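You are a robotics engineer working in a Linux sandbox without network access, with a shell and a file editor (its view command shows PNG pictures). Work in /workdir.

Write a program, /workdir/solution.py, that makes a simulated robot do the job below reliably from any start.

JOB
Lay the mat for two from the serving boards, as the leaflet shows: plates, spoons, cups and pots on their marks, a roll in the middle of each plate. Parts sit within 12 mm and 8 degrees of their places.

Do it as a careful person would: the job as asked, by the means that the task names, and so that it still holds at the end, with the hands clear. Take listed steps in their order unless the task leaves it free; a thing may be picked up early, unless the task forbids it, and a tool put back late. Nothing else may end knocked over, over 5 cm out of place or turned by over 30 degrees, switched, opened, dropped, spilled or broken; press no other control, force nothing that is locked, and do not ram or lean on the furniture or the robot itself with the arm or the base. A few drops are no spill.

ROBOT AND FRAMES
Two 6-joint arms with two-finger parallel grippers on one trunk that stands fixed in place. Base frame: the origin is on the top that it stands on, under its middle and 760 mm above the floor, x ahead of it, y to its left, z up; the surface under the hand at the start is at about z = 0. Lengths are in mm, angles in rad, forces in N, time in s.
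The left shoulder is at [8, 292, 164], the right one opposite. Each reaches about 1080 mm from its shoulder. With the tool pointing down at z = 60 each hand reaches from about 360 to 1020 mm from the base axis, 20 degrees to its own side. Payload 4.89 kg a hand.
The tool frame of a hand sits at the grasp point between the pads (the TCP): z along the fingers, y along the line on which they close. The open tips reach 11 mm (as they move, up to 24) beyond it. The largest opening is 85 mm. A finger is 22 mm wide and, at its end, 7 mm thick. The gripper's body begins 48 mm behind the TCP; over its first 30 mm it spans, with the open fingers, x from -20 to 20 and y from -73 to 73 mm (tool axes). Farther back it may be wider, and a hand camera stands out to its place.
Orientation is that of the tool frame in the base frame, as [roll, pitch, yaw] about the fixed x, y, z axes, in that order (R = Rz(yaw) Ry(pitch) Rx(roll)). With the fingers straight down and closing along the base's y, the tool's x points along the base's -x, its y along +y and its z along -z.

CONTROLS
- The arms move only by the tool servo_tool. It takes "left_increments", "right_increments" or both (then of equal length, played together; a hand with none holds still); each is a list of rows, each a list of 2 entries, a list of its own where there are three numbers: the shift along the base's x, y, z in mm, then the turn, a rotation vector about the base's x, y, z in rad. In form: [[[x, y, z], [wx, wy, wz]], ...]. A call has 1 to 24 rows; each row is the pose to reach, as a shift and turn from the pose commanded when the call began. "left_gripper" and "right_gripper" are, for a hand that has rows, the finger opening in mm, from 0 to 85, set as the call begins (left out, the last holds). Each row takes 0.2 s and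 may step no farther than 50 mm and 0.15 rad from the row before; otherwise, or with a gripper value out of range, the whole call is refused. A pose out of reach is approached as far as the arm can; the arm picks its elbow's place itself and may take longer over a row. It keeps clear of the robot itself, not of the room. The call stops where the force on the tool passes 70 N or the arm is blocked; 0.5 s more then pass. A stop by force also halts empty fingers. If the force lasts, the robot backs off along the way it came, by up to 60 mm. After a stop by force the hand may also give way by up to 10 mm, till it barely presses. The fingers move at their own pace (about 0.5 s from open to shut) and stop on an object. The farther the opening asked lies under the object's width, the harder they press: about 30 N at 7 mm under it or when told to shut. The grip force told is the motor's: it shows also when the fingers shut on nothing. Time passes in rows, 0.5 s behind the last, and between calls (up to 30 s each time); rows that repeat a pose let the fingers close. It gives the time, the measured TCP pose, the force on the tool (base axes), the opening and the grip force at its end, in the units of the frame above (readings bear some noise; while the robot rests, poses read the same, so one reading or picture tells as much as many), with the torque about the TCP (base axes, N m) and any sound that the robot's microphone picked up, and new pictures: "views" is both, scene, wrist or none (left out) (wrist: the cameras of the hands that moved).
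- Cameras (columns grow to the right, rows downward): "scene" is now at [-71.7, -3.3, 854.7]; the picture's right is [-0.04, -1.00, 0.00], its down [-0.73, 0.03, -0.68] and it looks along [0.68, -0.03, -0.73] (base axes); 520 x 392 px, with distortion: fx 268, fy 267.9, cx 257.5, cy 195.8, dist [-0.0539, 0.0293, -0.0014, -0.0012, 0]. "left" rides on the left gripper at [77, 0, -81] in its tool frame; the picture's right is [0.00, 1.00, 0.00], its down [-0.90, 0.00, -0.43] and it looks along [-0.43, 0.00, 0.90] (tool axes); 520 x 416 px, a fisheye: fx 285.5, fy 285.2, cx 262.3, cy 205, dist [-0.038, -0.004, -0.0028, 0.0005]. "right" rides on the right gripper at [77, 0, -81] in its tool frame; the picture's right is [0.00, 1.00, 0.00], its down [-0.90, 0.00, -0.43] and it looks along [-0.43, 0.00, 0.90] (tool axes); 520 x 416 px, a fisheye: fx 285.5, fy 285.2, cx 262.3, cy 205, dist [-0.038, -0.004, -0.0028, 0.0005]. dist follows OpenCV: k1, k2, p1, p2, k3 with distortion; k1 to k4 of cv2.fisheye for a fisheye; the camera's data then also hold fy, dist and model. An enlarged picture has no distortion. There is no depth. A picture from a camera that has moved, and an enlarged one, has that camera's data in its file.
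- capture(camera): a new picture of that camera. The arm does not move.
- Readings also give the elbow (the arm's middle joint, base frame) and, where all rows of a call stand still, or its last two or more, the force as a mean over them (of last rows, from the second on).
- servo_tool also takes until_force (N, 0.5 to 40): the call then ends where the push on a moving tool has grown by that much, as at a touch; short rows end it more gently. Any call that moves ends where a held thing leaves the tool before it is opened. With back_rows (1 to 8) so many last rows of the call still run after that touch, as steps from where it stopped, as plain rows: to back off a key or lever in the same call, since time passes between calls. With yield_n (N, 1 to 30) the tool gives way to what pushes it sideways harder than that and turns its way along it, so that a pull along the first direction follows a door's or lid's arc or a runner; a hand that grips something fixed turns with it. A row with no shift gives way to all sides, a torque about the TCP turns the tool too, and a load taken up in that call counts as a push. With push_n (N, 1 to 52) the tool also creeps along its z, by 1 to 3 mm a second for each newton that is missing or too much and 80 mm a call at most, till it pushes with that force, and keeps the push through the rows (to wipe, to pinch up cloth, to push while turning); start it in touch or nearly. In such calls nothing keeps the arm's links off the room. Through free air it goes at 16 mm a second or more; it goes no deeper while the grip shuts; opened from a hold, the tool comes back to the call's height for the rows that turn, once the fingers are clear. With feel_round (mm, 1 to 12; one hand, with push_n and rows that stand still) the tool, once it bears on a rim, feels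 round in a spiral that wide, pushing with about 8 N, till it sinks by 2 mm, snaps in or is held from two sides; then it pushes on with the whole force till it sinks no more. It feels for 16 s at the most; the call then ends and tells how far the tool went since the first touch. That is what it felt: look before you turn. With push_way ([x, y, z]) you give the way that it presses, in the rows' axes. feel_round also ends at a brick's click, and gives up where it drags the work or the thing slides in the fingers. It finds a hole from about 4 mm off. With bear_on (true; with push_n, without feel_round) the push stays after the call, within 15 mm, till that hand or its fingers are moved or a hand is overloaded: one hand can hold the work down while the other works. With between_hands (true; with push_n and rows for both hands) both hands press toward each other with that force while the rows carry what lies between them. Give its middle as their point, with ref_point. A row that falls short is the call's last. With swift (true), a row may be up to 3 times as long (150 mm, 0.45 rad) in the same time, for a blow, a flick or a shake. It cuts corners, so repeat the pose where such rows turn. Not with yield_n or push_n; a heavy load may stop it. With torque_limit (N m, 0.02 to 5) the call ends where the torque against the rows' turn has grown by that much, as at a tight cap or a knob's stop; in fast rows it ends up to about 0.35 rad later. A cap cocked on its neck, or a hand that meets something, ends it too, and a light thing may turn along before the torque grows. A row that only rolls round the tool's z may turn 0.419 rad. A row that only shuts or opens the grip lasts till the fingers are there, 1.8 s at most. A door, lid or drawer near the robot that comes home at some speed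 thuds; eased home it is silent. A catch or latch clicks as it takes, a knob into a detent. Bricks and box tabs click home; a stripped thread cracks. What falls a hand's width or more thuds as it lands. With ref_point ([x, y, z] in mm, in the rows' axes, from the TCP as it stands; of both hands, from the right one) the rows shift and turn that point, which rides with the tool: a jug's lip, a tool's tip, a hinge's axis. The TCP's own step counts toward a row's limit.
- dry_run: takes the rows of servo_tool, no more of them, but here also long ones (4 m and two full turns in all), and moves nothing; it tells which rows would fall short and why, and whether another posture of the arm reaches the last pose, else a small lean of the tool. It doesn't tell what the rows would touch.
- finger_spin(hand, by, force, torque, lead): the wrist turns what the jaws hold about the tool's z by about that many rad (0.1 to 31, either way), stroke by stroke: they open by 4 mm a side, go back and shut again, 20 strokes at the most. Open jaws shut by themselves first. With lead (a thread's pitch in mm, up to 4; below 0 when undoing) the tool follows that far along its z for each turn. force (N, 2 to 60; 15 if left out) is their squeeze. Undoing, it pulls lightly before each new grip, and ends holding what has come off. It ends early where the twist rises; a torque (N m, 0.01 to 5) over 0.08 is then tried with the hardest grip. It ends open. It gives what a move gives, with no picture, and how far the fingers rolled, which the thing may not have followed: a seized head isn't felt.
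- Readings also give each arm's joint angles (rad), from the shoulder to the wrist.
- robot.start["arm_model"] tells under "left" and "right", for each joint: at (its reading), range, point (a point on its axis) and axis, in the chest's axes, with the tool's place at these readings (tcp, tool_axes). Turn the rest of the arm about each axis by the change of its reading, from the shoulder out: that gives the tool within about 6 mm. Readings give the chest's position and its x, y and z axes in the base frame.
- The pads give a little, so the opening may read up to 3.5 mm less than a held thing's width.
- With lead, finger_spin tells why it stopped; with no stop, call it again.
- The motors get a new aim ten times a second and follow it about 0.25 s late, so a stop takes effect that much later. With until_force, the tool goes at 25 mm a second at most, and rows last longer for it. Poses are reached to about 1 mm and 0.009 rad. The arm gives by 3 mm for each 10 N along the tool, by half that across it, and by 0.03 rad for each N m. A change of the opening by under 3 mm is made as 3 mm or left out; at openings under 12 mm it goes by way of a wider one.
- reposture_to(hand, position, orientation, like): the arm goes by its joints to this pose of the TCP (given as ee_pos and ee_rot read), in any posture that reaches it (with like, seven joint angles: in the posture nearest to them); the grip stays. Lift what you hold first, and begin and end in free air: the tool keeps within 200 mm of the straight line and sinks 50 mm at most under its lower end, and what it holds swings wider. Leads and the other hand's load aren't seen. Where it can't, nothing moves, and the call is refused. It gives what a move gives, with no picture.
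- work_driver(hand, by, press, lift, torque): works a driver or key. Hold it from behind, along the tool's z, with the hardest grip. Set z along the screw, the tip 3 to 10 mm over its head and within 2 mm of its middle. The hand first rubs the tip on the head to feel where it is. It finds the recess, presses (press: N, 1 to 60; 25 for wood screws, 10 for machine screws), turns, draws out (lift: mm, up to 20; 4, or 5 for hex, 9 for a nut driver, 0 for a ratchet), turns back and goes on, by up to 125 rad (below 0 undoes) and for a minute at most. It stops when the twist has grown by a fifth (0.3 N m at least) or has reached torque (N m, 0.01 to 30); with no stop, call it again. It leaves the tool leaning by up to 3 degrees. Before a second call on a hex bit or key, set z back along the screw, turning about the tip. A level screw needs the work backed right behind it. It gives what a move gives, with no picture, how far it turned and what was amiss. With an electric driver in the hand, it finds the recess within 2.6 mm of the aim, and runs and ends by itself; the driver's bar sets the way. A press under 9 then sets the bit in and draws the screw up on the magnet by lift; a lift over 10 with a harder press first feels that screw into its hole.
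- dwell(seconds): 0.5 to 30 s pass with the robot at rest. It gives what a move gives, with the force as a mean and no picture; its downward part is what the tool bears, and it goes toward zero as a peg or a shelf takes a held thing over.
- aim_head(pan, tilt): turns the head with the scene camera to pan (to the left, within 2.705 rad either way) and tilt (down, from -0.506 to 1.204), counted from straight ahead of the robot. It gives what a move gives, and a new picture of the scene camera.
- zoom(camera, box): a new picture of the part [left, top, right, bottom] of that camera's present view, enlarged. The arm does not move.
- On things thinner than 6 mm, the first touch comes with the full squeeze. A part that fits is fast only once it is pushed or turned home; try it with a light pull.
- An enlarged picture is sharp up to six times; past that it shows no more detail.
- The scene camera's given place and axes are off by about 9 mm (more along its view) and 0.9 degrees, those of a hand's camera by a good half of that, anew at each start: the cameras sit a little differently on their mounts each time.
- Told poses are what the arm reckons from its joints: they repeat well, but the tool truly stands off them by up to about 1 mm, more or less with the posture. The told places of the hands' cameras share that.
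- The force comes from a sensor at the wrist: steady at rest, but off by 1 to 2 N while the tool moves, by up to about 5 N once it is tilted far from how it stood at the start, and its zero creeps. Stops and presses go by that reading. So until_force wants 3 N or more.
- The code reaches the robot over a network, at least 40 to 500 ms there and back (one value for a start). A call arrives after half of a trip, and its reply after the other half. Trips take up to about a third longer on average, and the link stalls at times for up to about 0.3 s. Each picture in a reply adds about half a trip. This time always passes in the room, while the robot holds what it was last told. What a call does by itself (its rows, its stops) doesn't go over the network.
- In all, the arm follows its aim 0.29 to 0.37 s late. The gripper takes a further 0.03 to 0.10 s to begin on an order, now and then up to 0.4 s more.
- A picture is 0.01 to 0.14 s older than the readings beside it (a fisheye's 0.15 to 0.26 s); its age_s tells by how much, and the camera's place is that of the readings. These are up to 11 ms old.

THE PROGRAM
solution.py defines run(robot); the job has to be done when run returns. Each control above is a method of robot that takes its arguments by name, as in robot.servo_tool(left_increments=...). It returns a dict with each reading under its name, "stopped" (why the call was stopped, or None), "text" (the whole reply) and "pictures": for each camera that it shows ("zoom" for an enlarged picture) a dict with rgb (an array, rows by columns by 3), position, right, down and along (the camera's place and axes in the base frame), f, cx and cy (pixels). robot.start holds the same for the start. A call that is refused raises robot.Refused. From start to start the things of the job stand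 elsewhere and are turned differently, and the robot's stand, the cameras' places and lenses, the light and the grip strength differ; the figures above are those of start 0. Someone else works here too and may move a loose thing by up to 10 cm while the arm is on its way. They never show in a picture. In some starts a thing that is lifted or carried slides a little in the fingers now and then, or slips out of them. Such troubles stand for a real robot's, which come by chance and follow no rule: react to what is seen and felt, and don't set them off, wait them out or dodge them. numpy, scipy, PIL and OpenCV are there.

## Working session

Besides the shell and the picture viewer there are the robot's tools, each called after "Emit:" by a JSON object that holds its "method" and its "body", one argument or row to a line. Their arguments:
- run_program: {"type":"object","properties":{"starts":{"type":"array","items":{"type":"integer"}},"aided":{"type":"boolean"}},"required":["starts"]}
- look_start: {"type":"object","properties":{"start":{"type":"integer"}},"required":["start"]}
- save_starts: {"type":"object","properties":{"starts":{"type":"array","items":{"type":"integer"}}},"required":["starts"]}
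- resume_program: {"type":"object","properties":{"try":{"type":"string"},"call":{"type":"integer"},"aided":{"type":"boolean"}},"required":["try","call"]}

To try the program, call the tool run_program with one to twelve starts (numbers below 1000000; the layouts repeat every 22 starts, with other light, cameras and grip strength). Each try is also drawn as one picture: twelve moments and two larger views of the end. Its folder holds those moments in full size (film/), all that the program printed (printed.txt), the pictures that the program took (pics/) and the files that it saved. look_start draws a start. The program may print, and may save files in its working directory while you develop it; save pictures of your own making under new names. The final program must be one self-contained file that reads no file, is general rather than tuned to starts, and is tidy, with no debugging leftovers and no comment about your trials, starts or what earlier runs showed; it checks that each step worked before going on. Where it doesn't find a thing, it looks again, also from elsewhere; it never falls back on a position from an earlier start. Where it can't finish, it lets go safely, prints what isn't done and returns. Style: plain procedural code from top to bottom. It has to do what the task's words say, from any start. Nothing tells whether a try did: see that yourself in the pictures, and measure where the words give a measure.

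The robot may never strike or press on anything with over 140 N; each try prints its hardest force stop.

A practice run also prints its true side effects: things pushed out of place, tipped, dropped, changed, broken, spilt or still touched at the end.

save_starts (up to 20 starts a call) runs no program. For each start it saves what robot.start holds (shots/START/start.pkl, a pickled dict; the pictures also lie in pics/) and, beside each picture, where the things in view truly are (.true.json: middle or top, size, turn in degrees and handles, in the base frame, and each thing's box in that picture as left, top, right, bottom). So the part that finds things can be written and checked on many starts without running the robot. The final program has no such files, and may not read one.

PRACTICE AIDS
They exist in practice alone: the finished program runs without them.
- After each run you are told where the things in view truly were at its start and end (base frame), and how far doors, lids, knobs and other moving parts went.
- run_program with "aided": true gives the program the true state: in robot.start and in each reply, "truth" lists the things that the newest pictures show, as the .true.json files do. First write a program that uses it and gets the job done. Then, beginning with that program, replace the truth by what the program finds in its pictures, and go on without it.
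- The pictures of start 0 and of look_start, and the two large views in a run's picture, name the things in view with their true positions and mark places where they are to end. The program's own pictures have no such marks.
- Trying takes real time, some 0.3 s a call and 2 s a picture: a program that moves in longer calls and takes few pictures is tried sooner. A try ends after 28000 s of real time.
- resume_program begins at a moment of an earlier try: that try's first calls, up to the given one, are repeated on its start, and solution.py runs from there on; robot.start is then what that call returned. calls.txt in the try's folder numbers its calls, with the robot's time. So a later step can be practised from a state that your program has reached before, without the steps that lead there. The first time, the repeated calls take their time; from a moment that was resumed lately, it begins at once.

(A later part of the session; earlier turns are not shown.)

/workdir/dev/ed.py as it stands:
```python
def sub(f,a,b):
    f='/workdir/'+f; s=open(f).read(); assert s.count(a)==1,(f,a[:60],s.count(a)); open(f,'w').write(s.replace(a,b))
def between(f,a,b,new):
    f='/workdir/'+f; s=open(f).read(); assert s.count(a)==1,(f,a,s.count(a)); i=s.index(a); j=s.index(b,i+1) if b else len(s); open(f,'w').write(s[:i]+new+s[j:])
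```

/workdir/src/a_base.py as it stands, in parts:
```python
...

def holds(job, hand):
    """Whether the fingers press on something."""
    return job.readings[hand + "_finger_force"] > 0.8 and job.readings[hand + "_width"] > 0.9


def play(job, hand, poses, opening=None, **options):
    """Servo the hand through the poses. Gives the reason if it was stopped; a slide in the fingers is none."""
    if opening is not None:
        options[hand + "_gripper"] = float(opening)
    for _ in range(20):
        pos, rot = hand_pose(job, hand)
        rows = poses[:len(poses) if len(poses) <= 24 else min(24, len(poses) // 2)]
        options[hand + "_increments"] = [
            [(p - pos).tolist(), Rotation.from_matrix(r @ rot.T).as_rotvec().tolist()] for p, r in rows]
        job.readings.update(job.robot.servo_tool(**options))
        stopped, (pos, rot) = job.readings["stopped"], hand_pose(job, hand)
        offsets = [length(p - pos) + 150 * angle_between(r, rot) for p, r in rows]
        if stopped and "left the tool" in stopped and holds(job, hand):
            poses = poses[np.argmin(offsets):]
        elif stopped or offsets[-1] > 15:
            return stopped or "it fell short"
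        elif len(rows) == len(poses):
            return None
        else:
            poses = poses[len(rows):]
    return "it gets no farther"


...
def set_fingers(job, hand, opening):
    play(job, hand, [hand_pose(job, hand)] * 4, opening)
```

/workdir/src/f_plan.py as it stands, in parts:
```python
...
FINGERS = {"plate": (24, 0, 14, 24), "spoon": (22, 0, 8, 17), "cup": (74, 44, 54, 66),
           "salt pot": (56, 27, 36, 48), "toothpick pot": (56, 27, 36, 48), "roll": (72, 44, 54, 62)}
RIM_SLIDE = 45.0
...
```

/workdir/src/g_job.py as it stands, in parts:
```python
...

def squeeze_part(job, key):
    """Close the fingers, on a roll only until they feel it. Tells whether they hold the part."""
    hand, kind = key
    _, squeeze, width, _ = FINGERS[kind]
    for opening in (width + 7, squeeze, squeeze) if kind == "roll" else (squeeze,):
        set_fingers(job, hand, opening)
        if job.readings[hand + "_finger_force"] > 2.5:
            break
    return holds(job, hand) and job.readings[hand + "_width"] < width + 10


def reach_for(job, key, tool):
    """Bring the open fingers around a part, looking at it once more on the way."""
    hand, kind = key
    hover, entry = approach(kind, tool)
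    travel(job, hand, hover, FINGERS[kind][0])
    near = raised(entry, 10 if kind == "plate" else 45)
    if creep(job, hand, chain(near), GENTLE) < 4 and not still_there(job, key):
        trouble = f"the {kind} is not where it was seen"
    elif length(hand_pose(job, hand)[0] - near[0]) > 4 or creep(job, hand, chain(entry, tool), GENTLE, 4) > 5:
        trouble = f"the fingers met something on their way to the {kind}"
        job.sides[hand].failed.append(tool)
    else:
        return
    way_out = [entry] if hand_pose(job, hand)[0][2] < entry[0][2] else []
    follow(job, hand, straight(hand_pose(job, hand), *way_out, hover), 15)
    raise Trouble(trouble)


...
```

Emit:
{"method": "run_program", "body": {
  "starts": [50,58,70,7,13,60],
  "aided": true
}}

```text
start 50: the program ran to its end; ended at 537 s after 275 calls; force stops 0; side effects: place roll broken; picture: runs/031_start50/film.png
truly, at the start (base frame, mm): dinner plate middle [675.0, -543.0, 22.0], turned 90.0 degrees; table spoon middle [705.0, -385.0, 16.0], turned 180.0 degrees; steel cup middle [877.0, -349.0, 43.0], turned -83.0 degrees; bread roll middle [855.0, -480.0, 28.0], turned 180.0 degrees; salt pot middle [892.0, -584.0, 45.0], turned 75.0 degrees; dinner plate middle [690.0, 463.0, 22.0], turned 90.0 degrees; table spoon middle [618.0, 274.0, 13.0], turned 14.0 degrees; steel cup middle [847.0, 272.0, 43.0], turned 77.0 degrees; bread roll middle [889.0, 369.0, 28.0], turned -140.0 degrees; toothpick pot middle [876.0, 555.0, 45.0], turned 65.0 degrees; table laying leaflet middle [535.0, -40.0, 143.0], turned 90.0 degrees; left serving board middle [725.0, -510.0, 4.0], turned 90.0 degrees; printed table mat middle [760.0, -40.0, 2.0], turned 90.0 degrees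; bag of snacks middle [296.0, -96.0, 32.0]; bag of rolls middle [253.0, 80.0, 30.0]; red cloth middle [408.0, -651.0, 13.0], its own corners [[357.0, -520.0, 3.0], [330.0, -669.0, 6.0], [351.0, -742.0, 23.0], [466.0, -549.0, 21.0]], 51% lying open
truly, at the end (base frame, mm): dinner plate middle [675.0, -543.0, 22.0], turned 90.0 degrees; table spoon middle [705.0, -385.0, 16.0], turned 180.0 degrees; steel cup middle [877.0, -349.0, 43.0], turned -83.0 degrees; bread roll middle [855.0, -481.0, 28.0], turned 180.0 degrees; salt pot middle [892.0, -584.0, 45.0], turned 75.0 degrees; dinner plate middle [690.0, 463.0, 22.0], turned 90.0 degrees; table spoon middle [618.0, 274.0, 13.0], turned 14.0 degrees; steel cup middle [847.0, 272.0, 43.0], turned 77.0 degrees; bread roll middle [893.0, 369.0, 28.0], turned -142.0 degrees; toothpick pot middle [876.0, 555.0, 45.0], turned 65.0 degrees; table laying leaflet middle [535.0, -40.0, 143.0], turned 90.0 degrees; lid middle [600.0, 655.0, 238.0], turned -90.0 degrees; right serving board middle [740.0, 430.0, 4.0], turned 90.0 degrees

start 58: the program ran to its end; ended at 240 s after 139 calls; force stops 0; side effects: none; picture: runs/031_start58/film.png
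truly, at the start (base frame, mm): dinner plate middle [675.0, -543.0, 22.0], turned 90.0 degrees; table spoon middle [705.0, -385.0, 16.0], turned 180.0 degrees; steel cup middle [842.0, -343.0, 42.0], turned 0.0 degrees; bread roll middle [908.0, -477.0, 26.0], turned 145.0 degrees; salt pot middle [859.0, -643.0, 45.0], turned -48.0 degrees; dinner plate middle [618.0, 484.0, 22.0], turned -3.0 degrees; table spoon middle [689.0, 316.0, 16.0], turned 179.0 degrees; steel cup middle [862.0, 315.0, 44.0], turned -3.0 degrees; bread roll middle [862.0, 486.0, 28.0], turned -168.0 degrees; toothpick pot middle [856.0, 560.0, 45.0], turned 60.0 degrees; table laying leaflet middle [535.0, -40.0, 143.0], turned 90.0 degrees; left serving board middle [725.0, -510.0, 4.0], turned 90.0 degrees; printed table mat middle [760.0, -40.0, 2.0], turned 90.0 degrees; right serving board middle [712.0, 441.0, 4.0], turned 89.0 degrees; toothpick tube middle [263.0, -211.0, 11.0], turned -44.0 degrees
truly, at the end (base frame, mm): dinner plate middle [675.0, -543.0, 22.0], turned 90.0 degrees; table spoon middle [705.0, -385.0, 16.0], turned 180.0 degrees; steel cup middle [842.0, -343.0, 42.0], turned 0.0 degrees; bread roll middle [913.0, -480.0, 25.0], turned 144.0 degrees; salt pot middle [859.0, -643.0, 45.0], turned -48.0 degrees; dinner plate middle [618.0, 484.0, 22.0], turned -3.0 degrees; table spoon middle [689.0, 316.0, 16.0], turned 179.0 degrees; steel cup middle [862.0, 315.0, 44.0], turned -3.0 degrees; bread roll middle [862.0, 486.0, 28.0], turned -168.0 degrees; toothpick pot middle [856.0, 560.0, 45.0], turned 60.0 degrees; table laying leaflet middle [535.0, -40.0, 143.0], turned 90.0 degrees; lid middle [600.0, 655.0, 238.0], turned -90.0 degrees; right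 serving board middle [712.0, 441.0, 4.0], turned 89.0 degrees

start 70: the program ran to its end; ended at 235 s after 139 calls; force stops 0; side effects: none; picture: runs/031_start70/film.png
truly, at the start (base frame, mm): dinner plate middle [675.0, -493.0, 22.0], turned 90.0 degrees; table spoon middle [705.0, -335.0, 16.0], turned 180.0 degrees; steel cup middle [855.0, -345.0, 44.0], turned 90.0 degrees; bread roll middle [855.0, -430.0, 28.0], turned -180.0 degrees; salt pot middle [847.0, -528.0, 45.0], turned 57.0 degrees; dinner plate middle [688.0, 527.0, 22.0], turned 89.0 degrees; table spoon middle [715.0, 368.0, 16.0], turned 179.0 degrees; steel cup middle [865.0, 635.0, 44.0], turned -132.0 degrees; bread roll middle [878.0, 390.0, 28.0], turned 104.0 degrees; toothpick pot middle [888.0, 535.0, 45.0], turned -16.0 degrees; table laying leaflet middle [538.0, 9.0, 143.0], turned 90.0 degrees; left serving board middle [725.0, -460.0, 4.0], turned 90.0 degrees; printed table mat middle [760.0, 10.0, 2.0], turned 90.0 degrees; bag of rolls middle [253.0, 130.0, 30.0]; bag of snacks middle [296.0, -46.0, 32.0]; pot holder middle [292.0, 337.0, 9.0]
truly, at the end (base frame, mm): dinner plate middle [675.0, -493.0, 22.0], turned 90.0 degrees; table spoon middle [705.0, -335.0, 16.0], turned 180.0 degrees; steel cup middle [855.0, -345.0, 44.0], turned 90.0 degrees; bread roll middle [855.0, -430.0, 28.0], turned -180.0 degrees; salt pot middle [847.0, -528.0, 45.0], turned 57.0 degrees; dinner plate middle [688.0, 527.0, 22.0], turned 89.0 degrees; table spoon middle [715.0, 368.0, 16.0], turned 179.0 degrees; steel cup middle [865.0, 635.0, 44.0], turned -132.0 degrees; bread roll middle [879.0, 389.0, 28.0], turned 101.0 degrees; toothpick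 pot middle [888.0, 535.0, 45.0], turned -16.0 degrees; table laying leaflet middle [538.0, 9.0, 143.0], turned 90.0 degrees; left serving board middle [725.0, -460.0, 4.0], turned 90.0 degrees

start 7: the program ran to its end; ended at 256 s after 146 calls; force stops 0; side effects: none; picture: runs/031_start7/film.png
truly, at the start (base frame, mm): dinner plate middle [675.0, -543.0, 22.0], turned 90.0 degrees; table spoon middle [724.0, -324.0, 14.0], turned -68.0 degrees; steel cup middle [883.0, -368.0, 44.0], turned -157.0 degrees; bread roll middle [855.0, -480.0, 28.0], turned 180.0 degrees; salt pot middle [850.0, -546.0, 45.0], turned 175.0 degrees; dinner plate middle [690.0, 463.0, 22.0], turned 90.0 degrees; table spoon middle [720.0, 305.0, 16.0], turned 180.0 degrees; steel cup middle [906.0, 308.0, 44.0], turned -113.0 degrees; bread roll middle [919.0, 434.0, 27.0], turned 13.0 degrees; toothpick pot middle [860.0, 515.0, 45.0], turned 53.0 degrees; table laying leaflet middle [535.0, -40.0, 143.0], turned 90.0 degrees; printed table mat middle [760.0, -40.0, 2.0], turned 90.0 degrees; left serving board middle [725.0, -510.0, 4.0], turned 90.0 degrees; right serving board middle [740.0, 430.0, 4.0], turned 90.0 degrees
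truly, at the end (base frame, mm): dinner plate middle [675.0, -543.0, 22.0], turned 90.0 degrees; table spoon middle [724.0, -324.0, 14.0], turned -68.0 degrees; steel cup middle [883.0, -368.0, 44.0], turned -157.0 degrees; bread roll middle [855.0, -480.0, 28.0], turned 180.0 degrees; salt pot middle [850.0, -546.0, 45.0], turned 175.0 degrees; dinner plate middle [690.0, 463.0, 22.0], turned 90.0 degrees; table spoon middle [720.0, 305.0, 16.0], turned 180.0 degrees; steel cup middle [906.0, 308.0, 44.0], turned -113.0 degrees; bread roll middle [941.0, 438.0, 20.0], turned 10.0 degrees; toothpick pot middle [860.0, 515.0, 45.0], turned 53.0 degrees; table laying leaflet middle [535.0, -40.0, 143.0], turned 90.0 degrees; lid middle [600.0, 655.0, 238.0], turned -90.0 degrees; right serving board middle [740.0, 430.0, 4.0], turned 90.0 degrees

start 13: the program ran to its end; ended at 477 s after 282 calls; force stops 0; side effects: none; picture: runs/031_start13/film.png
truly, at the start (base frame, mm): dinner plate middle [675.0, -543.0, 22.0], turned 90.0 degrees; table spoon middle [644.0, -335.0, 13.0], turned -41.0 degrees; steel cup middle [877.0, -366.0, 44.0], turned 23.0 degrees; bread roll middle [855.0, -480.0, 28.0], turned -180.0 degrees; salt pot middle [773.0, -374.0, 45.0], turned -20.0 degrees; dinner plate middle [690.0, 463.0, 22.0], turned 90.0 degrees; table spoon middle [676.0, 276.0, 13.0], turned -162.0 degrees; steel cup middle [899.0, 282.0, 44.0], turned 145.0 degrees; bread roll middle [869.0, 422.0, 28.0], turned -177.0 degrees; toothpick pot middle [891.0, 558.0, 45.0], turned -169.0 degrees; table laying leaflet middle [535.0, -40.0, 143.0], turned 90.0 degrees; printed table mat middle [760.0, -40.0, 2.0], turned 90.0 degrees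; left serving board middle [725.0, -510.0, 4.0], turned 90.0 degrees; right serving board middle [740.0, 430.0, 4.0], turned 90.0 degrees; red cloth middle [408.0, -651.0, 13.0], its own corners [[357.0, -520.0, 3.0], [331.0, -669.0, 6.0], [351.0, -742.0, 23.0], [466.0, -549.0, 21.0]], 51% lying open; bag of rolls middle [253.0, 80.0, 30.0]
truly, at the end (base frame, mm): dinner plate middle [675.0, -543.0, 22.0], turned 90.0 degrees; table spoon middle [644.0, -335.0, 13.0], turned -41.0 degrees; steel cup middle [877.0, -366.0, 44.0], turned 23.0 degrees; bread roll middle [857.0, -481.0, 28.0], turned 177.0 degrees; salt pot middle [773.0, -374.0, 45.0], turned -20.0 degrees; dinner plate middle [690.0, 463.0, 22.0], turned 90.0 degrees; table spoon middle [676.0, 276.0, 13.0], turned -162.0 degrees; steel cup middle [899.0, 282.0, 44.0], turned 145.0 degrees; bread roll middle [878.0, 424.0, 28.0], turned 176.0 degrees; toothpick pot middle [891.0, 558.0, 45.0], turned -169.0 degrees; table laying leaflet middle [535.0, -40.0, 143.0], turned 90.0 degrees; lid middle [600.0, 655.0, 238.0], turned -90.0 degrees; right serving board middle [740.0, 430.0, 4.0], turned 90.0 degrees

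start 60: the program ran to its end; ended at 244 s after 139 calls; force stops 0; side effects: none; picture: runs/031_start60/film.png
truly, at the start (base frame, mm): dinner plate middle [658.0, -592.0, 22.0], turned 170.0 degrees; table spoon middle [753.0, -367.0, 13.0], turned 37.0 degrees; steel cup middle [884.0, -409.0, 44.0], turned -171.0 degrees; bread roll middle [912.0, -495.0, 25.0], turned -3.0 degrees; salt pot middle [828.0, -545.0, 45.0], turned -110.0 degrees; dinner plate middle [690.0, 463.0, 22.0], turned 90.0 degrees; table spoon middle [720.0, 305.0, 16.0], turned 180.0 degrees; steel cup middle [883.0, 287.0, 44.0], turned -13.0 degrees; bread roll middle [870.0, 400.0, 28.0], turned 180.0 degrees; toothpick pot middle [902.0, 478.0, 45.0], turned -161.0 degrees; lid middle [600.0, 655.0, 238.0], turned -90.0 degrees; left serving board middle [725.0, -510.0, 4.0], turned 90.0 degrees; lid middle [570.0, 785.0, 226.0], turned -90.0 degrees; orange flask middle [600.0, 655.0, 124.0], turned -90.0 degrees; drinking bottle middle [570.0, 785.0, 117.0], turned -90.0 degrees; fork middle [340.0, 598.0, 11.0], turned -172.0 degrees
truly, at the end (base frame, mm): dinner plate middle [658.0, -592.0, 22.0], turned 170.0 degrees; table spoon middle [753.0, -367.0, 13.0], turned 37.0 degrees; steel cup middle [884.0, -409.0, 44.0], turned -171.0 degrees; bread roll middle [912.0, -495.0, 25.0], turned -3.0 degrees; salt pot middle [828.0, -545.0, 45.0], turned -110.0 degrees; dinner plate middle [690.0, 463.0, 22.0], turned 90.0 degrees; table spoon middle [720.0, 305.0, 16.0], turned 180.0 degrees; steel cup middle [883.0, 287.0, 44.0], turned -13.0 degrees; bread roll middle [881.0, 402.0, 28.0], turned 179.0 degrees; toothpick pot middle [902.0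, 478.0, 45.0], turned -161.0 degrees; table laying leaflet middle [535.0, -40.0, 143.0], turned 90.0 degrees; lid middle [600.0, 655.0, 238.0], turned -90.0 degrees; right serving board middle [740.0, 430.0, 4.0], turned 90.0 degrees
```

```bash
cd /workdir; cut -c1-3,29-120 runs/031_start50/exp.txt; for s in 58 70 7 60 13; do echo == $s; grep -c . runs/031_start$s/exp.txt; grep '!' runs/031_start$s/exp.txt | cut -c1-3,29-120; done
```

```text
rol
r    w 48.0 ff 2.8 Fz  0.8 |   w 48.0 ff 2.5 Fz -0.5 |
r    w 48.0 ff 2.4 Fz  0.4 |   w 47.7 ff 2.2 Fz -0.5 |
r  ! w 48.3 ff 2.4 Fz  1.4 |   w 48.0 ff 2.4 Fz -0.8 |
r  ! w 48.9 ff 0.5 Fz  0.3 |   w 44.7 ff 2.9 Fz -0.6 |
r    w 46.5 ff 2.2 Fz  1.3 |   w 46.5 ff 1.9 Fz -0.7 |
r    w 48.0 ff 1.6 Fz  1.6 |   w 47.7 ff 1.4 Fz -0.6 |
rol
r    w 46.5 ff 1.7 Fz  1.2 |   w 46.5 ff 2.0 Fz -0.6 |
r    w 47.7 ff 1.1 Fz  1.2 |   w 47.7 ff 1.2 Fz -0.7 |
r    w 48.0 ff 1.3 Fz  0.5 |   w 48.0 ff 0.5 Fz -0.7 |
r    w 45.3 ff 3.1 Fz  1.7 |   w 45.3 ff 2.5 Fz -0.6 |
r    w 47.7 ff 1.0 Fz  0.7 |   w 47.1 ff 0.8 Fz -0.4 |
r    w 47.7 ff 1.1 Fz  1.0 |   w 47.7 ff 1.3 Fz -0.4 |
rol
r  ! w 47.7 ff 1.3 Fz -0.2 |   w 47.1 ff 1.4 Fz -0.6 |
r    w 47.7 ff 1.8 Fz  1.5 |   w 47.7 ff 0.9 Fz -0.6 |
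r  ! w 48.0 ff 0.7 Fz -0.4 |   w 48.0 ff 1.8 Fz -0.4 |
r    w 47.7 ff 2.0 Fz  1.2 |   w 47.7 ff 0.9 Fz -0.4 |
r    w 47.7 ff 0.9 Fz  0.2 |   w 47.7 ff 1.6 Fz -0.7 |
r    w 45.3 ff 2.0 Fz  1.0 |   w 45.3 ff 2.3 Fz -0.8 |
rol
r    w 46.5 ff 2.2 Fz  2.3 |   w 46.5 ff 1.7 Fz -0.7 |
r    w 47.7 ff 1.2 Fz -0.1 |   w 47.7 ff 0.7 Fz -0.3 |
r    w 46.5 ff 2.1 Fz  1.7 |   w 45.9 ff 1.7 Fz -0.9 |
r    w 47.1 ff 1.2 Fz  0.8 |   w 47.1 ff 0.8 Fz -0.7 |
r    w 47.7 ff 1.0 Fz  0.2 |   w 47.7 ff 0.9 Fz -0.2 |
r  ! w 48.0 ff 0.7 Fz  0.0 |   w 48.0 ff 1.3 Fz -0.3 |
rol
l    w 48.3 ff 2.2 Fz  1.2 |   w 48.3 ff 2.3 Fz -0.5 |
l    w 48.0 ff 3.1 Fz  2.8 |   w 48.0 ff 2.0 Fz -0.7 |
l  ! w 48.0 ff 0.7 Fz  0.0 |   w 48.0 ff 0.9 Fz -0.6 |
l    w 47.7 ff 1.8 Fz  0.6 |   w 47.1 ff 1.3 Fz -0.3 |
l    w 47.7 ff 1.4 Fz  1.4 |   w 47.7 ff 0.9 Fz -0.4 |
l  ! w 48.3 ff 2.3 Fz  0.7 |   w 44.7 ff 2.2 Fz -0.1 |
rol
l  ! w 48.9 ff 0.2 Fz  0.8 | ! w 47.7 ff 2.4 Fz  0.2 |   w 47.1 ff 0.5 Fz -0.1 |
l    w 47.7 ff 1.0 Fz  0.7 |   w 47.7 ff 1.0 Fz -0.7 |
l    w 47.7 ff 0.5 Fz  1.2 |   w 47.7 ff 1.3 Fz -0.8 |
l    w 45.3 ff 2.7 Fz  2.7 |   w 45.3 ff 2.6 Fz -0.4 |
l    w 46.5 ff 1.0 Fz  0.5 |   w 46.5 ff 0.9 Fz  0.1 |
l    w 47.7 ff 1.1 Fz  1.2 |   w 47.7 ff 1.0 Fz  0.0 |
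rol
l    w 44.7 ff 2.6 Fz  2.0 |   w 44.7 ff 2.5 Fz -0.3 |
l    w 44.7 ff 3.3 Fz  2.6 |   w 45.3 ff 2.1 Fz -0.5 |
l    w 46.5 ff 1.7 Fz  1.9 |   w 46.5 ff 1.5 Fz -0.1 |
l    w 47.7 ff 1.3 Fz  1.1 |   w 47.7 ff 1.2 Fz  0.0 |
l    w 47.7 ff 1.4 Fz  1.0 |   w 47.7 ff 1.7 Fz -0.3 |
l    w 45.3 ff 3.0 Fz  2.1 |   w 44.7 ff 2.3 Fz -0.5 |
rol
l    w 46.5 ff 1.8 Fz  1.4 |   w 46.5 ff 1.7 Fz  0.1 |
l    w 47.7 ff 1.4 Fz  1.5 |   w 47.7 ff 1.1 Fz -0.4 |
l    w 48.0 ff 1.3 Fz  1.6 |   w 47.7 ff 0.5 Fz -0.4 |
l    w 45.3 ff 2.6 Fz  3.1 |   w 44.7 ff 1.5 Fz  0.0 |
l    w 46.5 ff 1.4 Fz  1.0 |   w 46.5 ff 1.3 Fz -0.2 |
l    w 47.7 ff 1.0 Fz  0.9 |   w 47.7 ff 1.0 Fz  0.0 |
== 58
28
== 70
28
l  ! w 48.8 ff 0.9 Fz -0.6 |   w 48.8 ff 1.5 Fz -0.8 |
l  ! w 49.2 ff 0.8 Fz -0.3 |   w 49.2 ff 1.0 Fz -0.4 |
l  ! w 49.6 ff 0.4 Fz -0.1 |   w 48.8 ff 0.9 Fz -0.7 |
l  ! w 48.4 ff 1.4 Fz -0.6 |   w 48.4 ff 0.7 Fz -1.1 |
l  ! w 49.2 ff 0.4 Fz -0.3 |   w 48.4 ff 0.9 Fz  0.1 |
l  ! w 48.4 ff 0.4 Fz -0.2 |   w 48.4 ff 1.1 Fz -1.1 |
l  ! w 49.6 ff 0.1 Fz  0.3 |   w 48.4 ff 3.7 Fz  0.1 |
== 7
28
l  ! w 49.1 ff 1.2 Fz -0.1 |   w 48.8 ff 2.3 Fz  0.3 |
l  ! w 50.4 ff 0.9 Fz  0.4 | ! w 49.1 ff 4.7 Fz  0.4 |   w 48.4 ff 2.5 Fz -0.4 |
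l  ! w 49.1 ff 1.2 Fz  0.3 |   w 49.7 ff 0.9 Fz -1.1 |
l  ! w 50.8 ff 2.5 Fz  1.1 |   w 48.4 ff 2.0 Fz -0.6 |
l  ! w 49.7 ff 5.4 Fz  0.6 | ! w 49.1 ff 5.0 Fz  0.6 | ! w 49.7 ff 1.2 Fz -0.3 |
l  ! w 50.4 ff 1.3 Fz  1.0 | ! w 48.8 ff 4.4 Fz  0.3 | ! w 49.7 ff 1.4 Fz  0.7 |
l  ! w 49.1 ff 2.6 Fz  0.8 |   w 48.8 ff 1.6 Fz  0.3 |
l  ! w 50.4 ff 0.9 Fz  1.0 |   w 48.4 ff 1.5 Fz -0.1 |
l  ! w 49.1 ff 6.0 Fz  0.8 | ! w 48.8 ff 1.8 Fz  0.0 |   w 48.8 ff 1.8 Fz  0.1 |
l  ! w 50.4 ff 0.8 Fz  1.0 | ! w 49.7 ff 4.5 Fz  0.3 |   w 48.4 ff 2.0 Fz -0.6 |
l  ! w 49.7 ff 3.1 Fz  1.1 |   w 48.8 ff 1.8 Fz -0.3 |
== 60
28
== 13
56
r  ! w 49.7 ff 3.3 Fz  0.0 | ! w 50.4 ff 1.5 Fz -0.3 |   w 50.4 ff 1.0 Fz -1.2 |
r  ! w 52.0 ff 0.0 Fz  0.1 | ! w 50.8 ff 5.9 Fz -0.6 |   w 49.1 ff 1.6 Fz -0.9 |
r  ! w 50.4 ff 0.8 Fz  0.4 |   w 50.4 ff 1.1 Fz -0.8 |
r  ! w 50.0 ff 0.5 Fz -0.6 |   w 50.4 ff 0.9 Fz -0.6 |
r  ! w 49.7 ff 1.2 Fz -0.2 |   w 50.0 ff 1.4 Fz -0.6 |
r  ! w 50.4 ff 2.7 Fz  0.7 |   w 50.0 ff 1.4 Fz -0.7 |
r  ! w 51.1 ff 1.1 Fz  0.3 |   w 48.8 ff 2.0 Fz -0.9 |
r  ! w 50.0 ff 0.9 Fz  0.6 |   w 50.0 ff 1.2 Fz -1.0 |
r  ! w 52.0 ff 0.1 Fz  0.3 |   w 48.8 ff 2.0 Fz -0.9 |
r  ! w 50.4 ff 0.8 Fz -0.9 |   w 49.7 ff 1.8 Fz  0.1 |
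r  ! w 49.7 ff 1.7 Fz  0.9 |   w 49.7 ff 1.3 Fz -0.9 |
r  ! w 50.0 ff 2.0 Fz  0.1 |   w 49.7 ff 1.2 Fz -0.5 |
r  ! w 51.1 ff 0.0 Fz  0.1 |   w 49.1 ff 2.1 Fz -1.0 |
r  ! w 50.0 ff 1.0 Fz -0.3 |   w 50.0 ff 0.8 Fz -1.5 |
r  ! w 50.4 ff 0.3 Fz -0.2 |   w 50.4 ff 1.3 Fz -0.9 |
l  ! w 49.7 ff 1.4 Fz -0.4 |   w 50.0 ff 0.8 Fz -0.6 |
l  ! w 51.1 ff 0.4 Fz  0.0 | ! w 49.1 ff 3.7 Fz -0.6 | ! w 49.7 ff 1.2 Fz -0.5 |
l  ! w 51.1 ff 0.6 Fz  0.0 |   w 48.8 ff 1.8 Fz -0.9 |
l  ! w 51.1 ff 0.6 Fz -0.1 |   w 49.1 ff 1.7 Fz -0.6 |
l  ! w 50.0 ff 1.1 Fz -0.4 |   w 50.0 ff 1.3 Fz -0.6 |
l  ! w 50.4 ff 2.9 Fz  0.3 |   w 49.7 ff 1.3 Fz -0.9 |
l  ! w 50.4 ff 3.2 Fz  0.7 |   w 49.7 ff 1.2 Fz -0.8 |
l  ! w 50.4 ff 1.1 Fz -0.2 |   w 48.4 ff 20.0 Fz  0.2 |
l  ! w 52.0 ff 0.1 Fz  0.1 |   w 48.8 ff 1.9 Fz -0.6 |
l  ! w 50.0 ff 0.7 Fz -0.4 |   w 50.4 ff 1.7 Fz -0.8 |
l  ! w 51.1 ff 0.5 Fz -0.2 |   w 48.8 ff 1.8 Fz -0.9 |
l  ! w 51.1 ff 2.0 Fz  0.4 | ! w 49.7 ff 3.8 Fz -0.5 |   w 48.8 ff 2.0 Fz -0.5 |
l  ! w 51.1 ff 0.5 Fz  0.0 | ! w 50.0 ff 4.8 Fz -0.8 |   w 48.8 ff 1.7 Fz -0.8 |
l  ! w 51.1 ff 0.6 Fz -0.2 |   w 49.1 ff 1.3 Fz -0.9 |
l  ! w 52.0 ff 0.4 Fz -0.1 | ! w 50.0 ff 2.8 Fz -0.9 |   w 49.7 ff 0.8 Fz -0.9 |
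l  ! w 52.0 ff 0.7 Fz  0.2 |   w 48.8 ff 1.8 Fz -1.3 |
l  ! w 51.7 ff 1.0 Fz -0.3 |   w 49.1 ff 1.5 Fz -1.0 |
```

```bash
cd /workdir; for s in 13 70 60; do echo == $s;  grep -v '!' runs/031_start$s/exp.txt | sed -E 's/^(.).*ff [0-9.]+ Fz +([-0-9.]+) \| +w [0-9.]+ ff [0-9.]+ Fz +[-0-9.]+ \| +w ([0-9.]+) ff ([0-9.]+) Fz +([-0-9.]+) \|$/\1 \2>\5 w\3 f\4/' | tr '\n' ';'; echo; done
```

```text
== 13
roll [ 855. -480.   28.];r -0.2>-0.9 w49.7 f1.8;r -0.3>-0.5 w47.5 f2.2;r 0.3>-1.2 w47.5 f2.7;r 0.2>-0.6 w47.5 f2.4;roll [ 856. -480.   28.];r 0.0>-1.1 w49.7 f1.9;roll [ 853. -480.   28.];r -0.1>-1.3 w47.5 f3.0;roll [ 857. -481.   28.];r -0.1>-0.7 w49.7 f1.8;r 0.0>-1.0 w49.7 f1.8;r -0.4>-0.9 w49.7 f1.0;roll [869. 422.  28.];roll [874. 422.  28.];l -0.2>-0.8 w49.7 f1.3;l -0.4>-0.8 w48.4 f2.2;roll [875. 424.  28.];l 0.2>-0.9 w50.0 f1.4;l -0.1>-0.8 w49.7 f1.5;l -0.3>-0.9 w47.5 f2.8;roll [878. 424.  28.];l -0.1>-1.1 w49.7 f1.7;l -0.5>-0.9 w47.5 f2.5;
== 70
roll [878. 390.  28.];l 0.6>-1.2 w46.8 f3.1;l -0.1>-0.8 w48.4 f0.6;l -0.6>-0.6 w47.6 f1.8;roll [877. 390.  28.];l 0.6>-0.5 w48.4 f0.9;l 0.3>-1.0 w48.0 f1.0;l -0.2>-0.7 w47.6 f1.7;l 0.4>-0.6 w47.6 f0.9;l -0.4>-1.2 w47.6 f1.2;roll [878. 389.  28.];l 0.2>-0.9 w48.0 f1.4;l -0.2>-1.0 w47.6 f1.4;l -0.1>-1.1 w47.6 f1.0;l 0.2>-0.9 w48.0 f1.3;l 0.2>-1.1 w48.0 f0.9;roll [879. 390.  28.];l 0.0>-0.2 w47.6 f1.4;l -0.4>-1.2 w48.0 f1.3;l 0.2>-0.3 w47.6 f0.8;l 0.1>-0.4 w47.2 f0.7;
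== 60
roll [870. 400.  28.];l 0.2>-0.6 w49.2 f2.3;l 0.0>0.0 w49.2 f1.7;l 0.4>-0.6 w49.2 f1.5;l -0.5>-0.5 w48.9 f2.1;l 0.4>-0.2 w49.2 f1.8;l 0.0>-0.1 w48.9 f1.8;roll [873. 401.  28.];l 0.7>0.0 w49.2 f2.4;l 0.6>-0.5 w49.2 f1.4;l 0.3>-0.7 w48.9 f1.8;l -0.3>-0.5 w49.2 f1.7;l 1.0>-0.8 w49.2 f1.9;l 0.7>-0.3 w48.9 f1.9;roll [876. 402.  28.];l 0.6>-0.6 w49.2 f1.9;l 0.2>-0.1 w48.9 f1.5;l 0.4>-0.2 w48.9 f2.0;l 0.4>-0.8 w49.2 f2.1;l 0.3>-0.4 w48.9 f2.3;l 0.2>0.1 w49.2 f1.8;roll [878. 402.  28.];l 0.4>0.2 w48.9 f2.3;l 0.2>-0.5 w49.2 f1.8;l 0.1>0.3 w49.2 f1.5;l 0.4>-0.2 w48.9 f1.7;l 0.1>0.0 w48.9 f2.0;l 0.8>0.0 w49.2 f1.5;
```

```bash
cd /workdir; cat dev/ed.py; python - <<'EOF'
import sys; sys.path.insert(0,'dev')
from ed import *
import inspect
EOF
cat dev/lg.sh; cat dev/mk.py
```

```text
def sub(f,a,b):
    f='/workdir/'+f; s=open(f).read(); assert s.count(a)==1,(f,a[:60],s.count(a)); open(f,'w').write(s.replace(a,b))
def between(f,a,b,new):
    f='/workdir/'+f; s=open(f).read(); assert s.count(a)==1,(f,a,s.count(a)); i=s.index(a); j=s.index(b,i+1) if b else len(s); open(f,'w').write(s[:i]+new+s[j:])
#!/bin/bash
# usage: lg.sh run from to
awk -v a=${2:-0} -v b=${3:-99999} '{n=substr($1,2)+0; if(n>=a&&n<=b) print}' runs/$1/log.txt | grep -v "  print " | sed 's/stopped in row/row/; s/the force on the tool changed.*/touch/; s/ (\(left\|right\) hand)//; s/|  \[\]//; s/     */  /g' | cut -c1-${4:-165}
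import glob,sys
def build(extra=()):
    return ''.join(open(f).read() for f in sorted(glob.glob('/workdir/src/*.py'))+list(extra))
if __name__=='__main__':
    open('/workdir/solution.py','w').write(build(sys.argv[1:]))
```

```bash
cd /workdir; python - <<'EOF'
import sys; sys.path.insert(0,'dev')
from ed import *
between('src/a_base.py','def holds(job, hand):','def play(','''def holds(job, hand):
    """Whether the fingers press on something. The faint, unsteady force on a soft thing takes a few readings."""
    for _ in range(6):
        if job.readings[hand + "_finger_force"] > 0.45:
            return job.readings[hand + "_width"] > 0.9
        job.readings.update(job.robot.dwell(seconds=0.5))
    return False


''')
sub('src/a_base.py','    for _ in range(20):\n        pos, rot = hand_pose','    for _ in range(60):\n        pos, rot = hand_pose')
sub('src/f_plan.py','"roll": (72, 44, 54, 62)','"roll": (72, 49, 54, 62)')
between('src/g_job.py','def squeeze_part(job, key):','def reach_for(','''def squeeze_part(job, key):
    """Close the fingers, on a roll in two gentle steps. Tells whether they hold the part."""
    hand, kind = key
    _, squeeze, width, loose = FINGERS[kind]
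    for opening in (loose, squeeze) if kind == "roll" else (squeeze,):
        set_fingers(job, hand, opening)
    return holds(job, hand) and job.readings[hand + "_width"] < width + 10


''')
EOF
python dev/mk.py dev/log.py; python -c "import solution"; rm -f log.txt
```

```text
(no output)
```

Emit:
{"method": "run_program", "body": {
  "starts": [13],
  "aided": true
}}

```text
start 13: the program ran to its end; ended at 693 s after 305 calls; force stops 0; side effects: none; picture: runs/032_start13/film.png
truly, at the start (base frame, mm): dinner plate middle [675.0, -543.0, 22.0], turned 90.0 degrees; table spoon middle [644.0, -335.0, 13.0], turned -41.0 degrees; steel cup middle [877.0, -366.0, 44.0], turned 23.0 degrees; bread roll middle [855.0, -480.0, 28.0], turned -180.0 degrees; salt pot middle [773.0, -374.0, 45.0], turned -20.0 degrees; dinner plate middle [690.0, 463.0, 22.0], turned 90.0 degrees; table spoon middle [676.0, 276.0, 13.0], turned -162.0 degrees; steel cup middle [899.0, 282.0, 44.0], turned 145.0 degrees; bread roll middle [869.0, 422.0, 28.0], turned -177.0 degrees; toothpick pot middle [891.0, 558.0, 45.0], turned -169.0 degrees; table laying leaflet middle [535.0, -40.0, 143.0], turned 90.0 degrees; printed table mat middle [760.0, -40.0, 2.0], turned 90.0 degrees; left serving board middle [725.0, -510.0, 4.0], turned 90.0 degrees; right serving board middle [740.0, 430.0, 4.0], turned 90.0 degrees; red cloth middle [408.0, -651.0, 13.0], its own corners [[357.0, -520.0, 3.0], [331.0, -669.0, 6.0], [351.0, -742.0, 23.0], [466.0, -549.0, 21.0]], 51% lying open; bag of rolls middle [253.0, 80.0, 30.0]
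truly, at the end (base frame, mm): dinner plate middle [785.0, -224.0, 18.0], turned 105.0 degrees; table spoon middle [797.0, -75.0, 12.0], turned 180.0 degrees; steel cup middle [651.0, -76.0, 40.0], turned 53.0 degrees; bread roll middle [784.0, -223.0, 27.0], turned 89.0 degrees; salt pot middle [641.0, -317.0, 41.0], turned -18.0 degrees; dinner plate middle [787.0, 82.0, 18.0], turned 120.0 degrees; table spoon middle [799.0, 225.0, 12.0], turned -180.0 degrees; steel cup middle [655.0, 226.0, 40.0], turned 143.0 degrees; bread roll middle [786.0, 80.0, 27.0], turned 89.0 degrees; toothpick pot middle [643.0, -1.0, 41.0], turned -177.0 degrees; left serving board middle [725.0, -510.0, 4.0], turned 90.0 degrees; right serving board middle [740.0, 430.0, 4.0], turned 90.0 degrees; red cloth middle [408.0, -651.0, 13.0], its own corners [[357.0, -520.0, 3.0], [331.0, -669.0, 6.0], [351.0, -742.0, 23.0], [466.0, -549.0, 21.0]], 51% lying open
the mat is laid
```

```bash
cd /workdir; ls runs/032_start13 | head -20; ls runs/032_start13/film | head -30; cat runs/032_start13/printed.txt; dev/lg.sh 032_start13 0 9999 | grep -E "MOVE|TROUBLE|holds|left the" | cut -c1-120
```

```text
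calls.txt
film
film.png
log.txt
pics
printed.txt
solution.py
surveys.pkl
00_0s.png
01_27s.png
02_62s.png
03_101s.png
04_136s.png
05_182s.png
06_235s.png
07_299s.png
08_376s.png
09_468s.png
10_582s.png
11_693s.png
the mat is laid
[38] MOVE ('right', 'plate') cost 149 [ 675.1 -541.6   21.5] -> [ 785.5 -220.9   17.5] tool [ 598.  -618.6   39.3] [ 5.4
[63] MOVE ('left', 'plate') cost 59 [688.4 464.6  21.5] -> [785.5  79.3  17.5] tool [742.9 559.   39.3] [-3.8 -6.6 -6.4]
[88] MOVE ('right', 'spoon') cost 79 [ 642.6 -333.3   11.4] -> [798.5 -75.2  12.5] tool [ 642.6 -333.3   35.2] [  0.   0
[113] MOVE ('left', 'spoon') cost 56 [675.4 277.7  12.3] -> [798.4 225.5  12.5] tool [675.4 277.7  35.2] [  0.   0. -10.
[137] MOVE ('right', 'cup') cost 32 [ 876.7 -366.2   43.4] -> [651.3 -75.3  40. ] tool [ 876.7 -366.2   59.4] [-1.7  1.8
[162] MOVE ('left', 'cup') cost 27 [895.7 282.6  43.9] -> [651.2 225.2  40. ] tool [895.7 282.6  59.9] [  0.   0. -10.] 
[188] MOVE ('left', 'toothpick pot') cost 53 [889.7 560.   43.6] -> [641.4   0.8  41. ] tool [889.7 560.   59.6] [-1.5  
[213] MOVE ('right', 'salt pot') cost 28 [ 772.3 -373.2   46.5] -> [ 641.4 -316.2   41. ] tool [ 772.3 -373.2   62.5] [ 
[237] MOVE ('right', 'roll') cost 47 [ 854.6 -478.8   29.4] -> [ 785.  -221.9   26.5] tool [ 854.6 -478.8   36.4] [  0. 
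[243]  servo r 4 uf None pos [ 854.5 -479.3   36. ] F [ 0.3 -0.5  0.5] w 52.0 ff 0.6 | row 4: the held thing left the to
[263] MOVE ('left', 'roll') cost 45 [867.7 423.8  27.9] -> [785.8  81.3  26.5] tool [867.7 423.8  34.9] [  0.   0. -10.]
[269]  servo l 4 uf None pos [867.5 424.   34.6] F [ 0.4 -0.3  0. ] w 50.8 ff 0.5 | row 4: the held thing left the tool;
[270]  servo l 4 uf None pos [867.5 424.   34.9] F [ 0.5 -0.3  0.5] w 49.7 ff 4.3 | row 4: the held thing left the tool;
[271]  servo l 4 uf None pos [867.5 424.   34.4] F [ 0.2 -0.2  0.5] w 51.7 ff 5.0 | row 2: the held thing left the tool;
```

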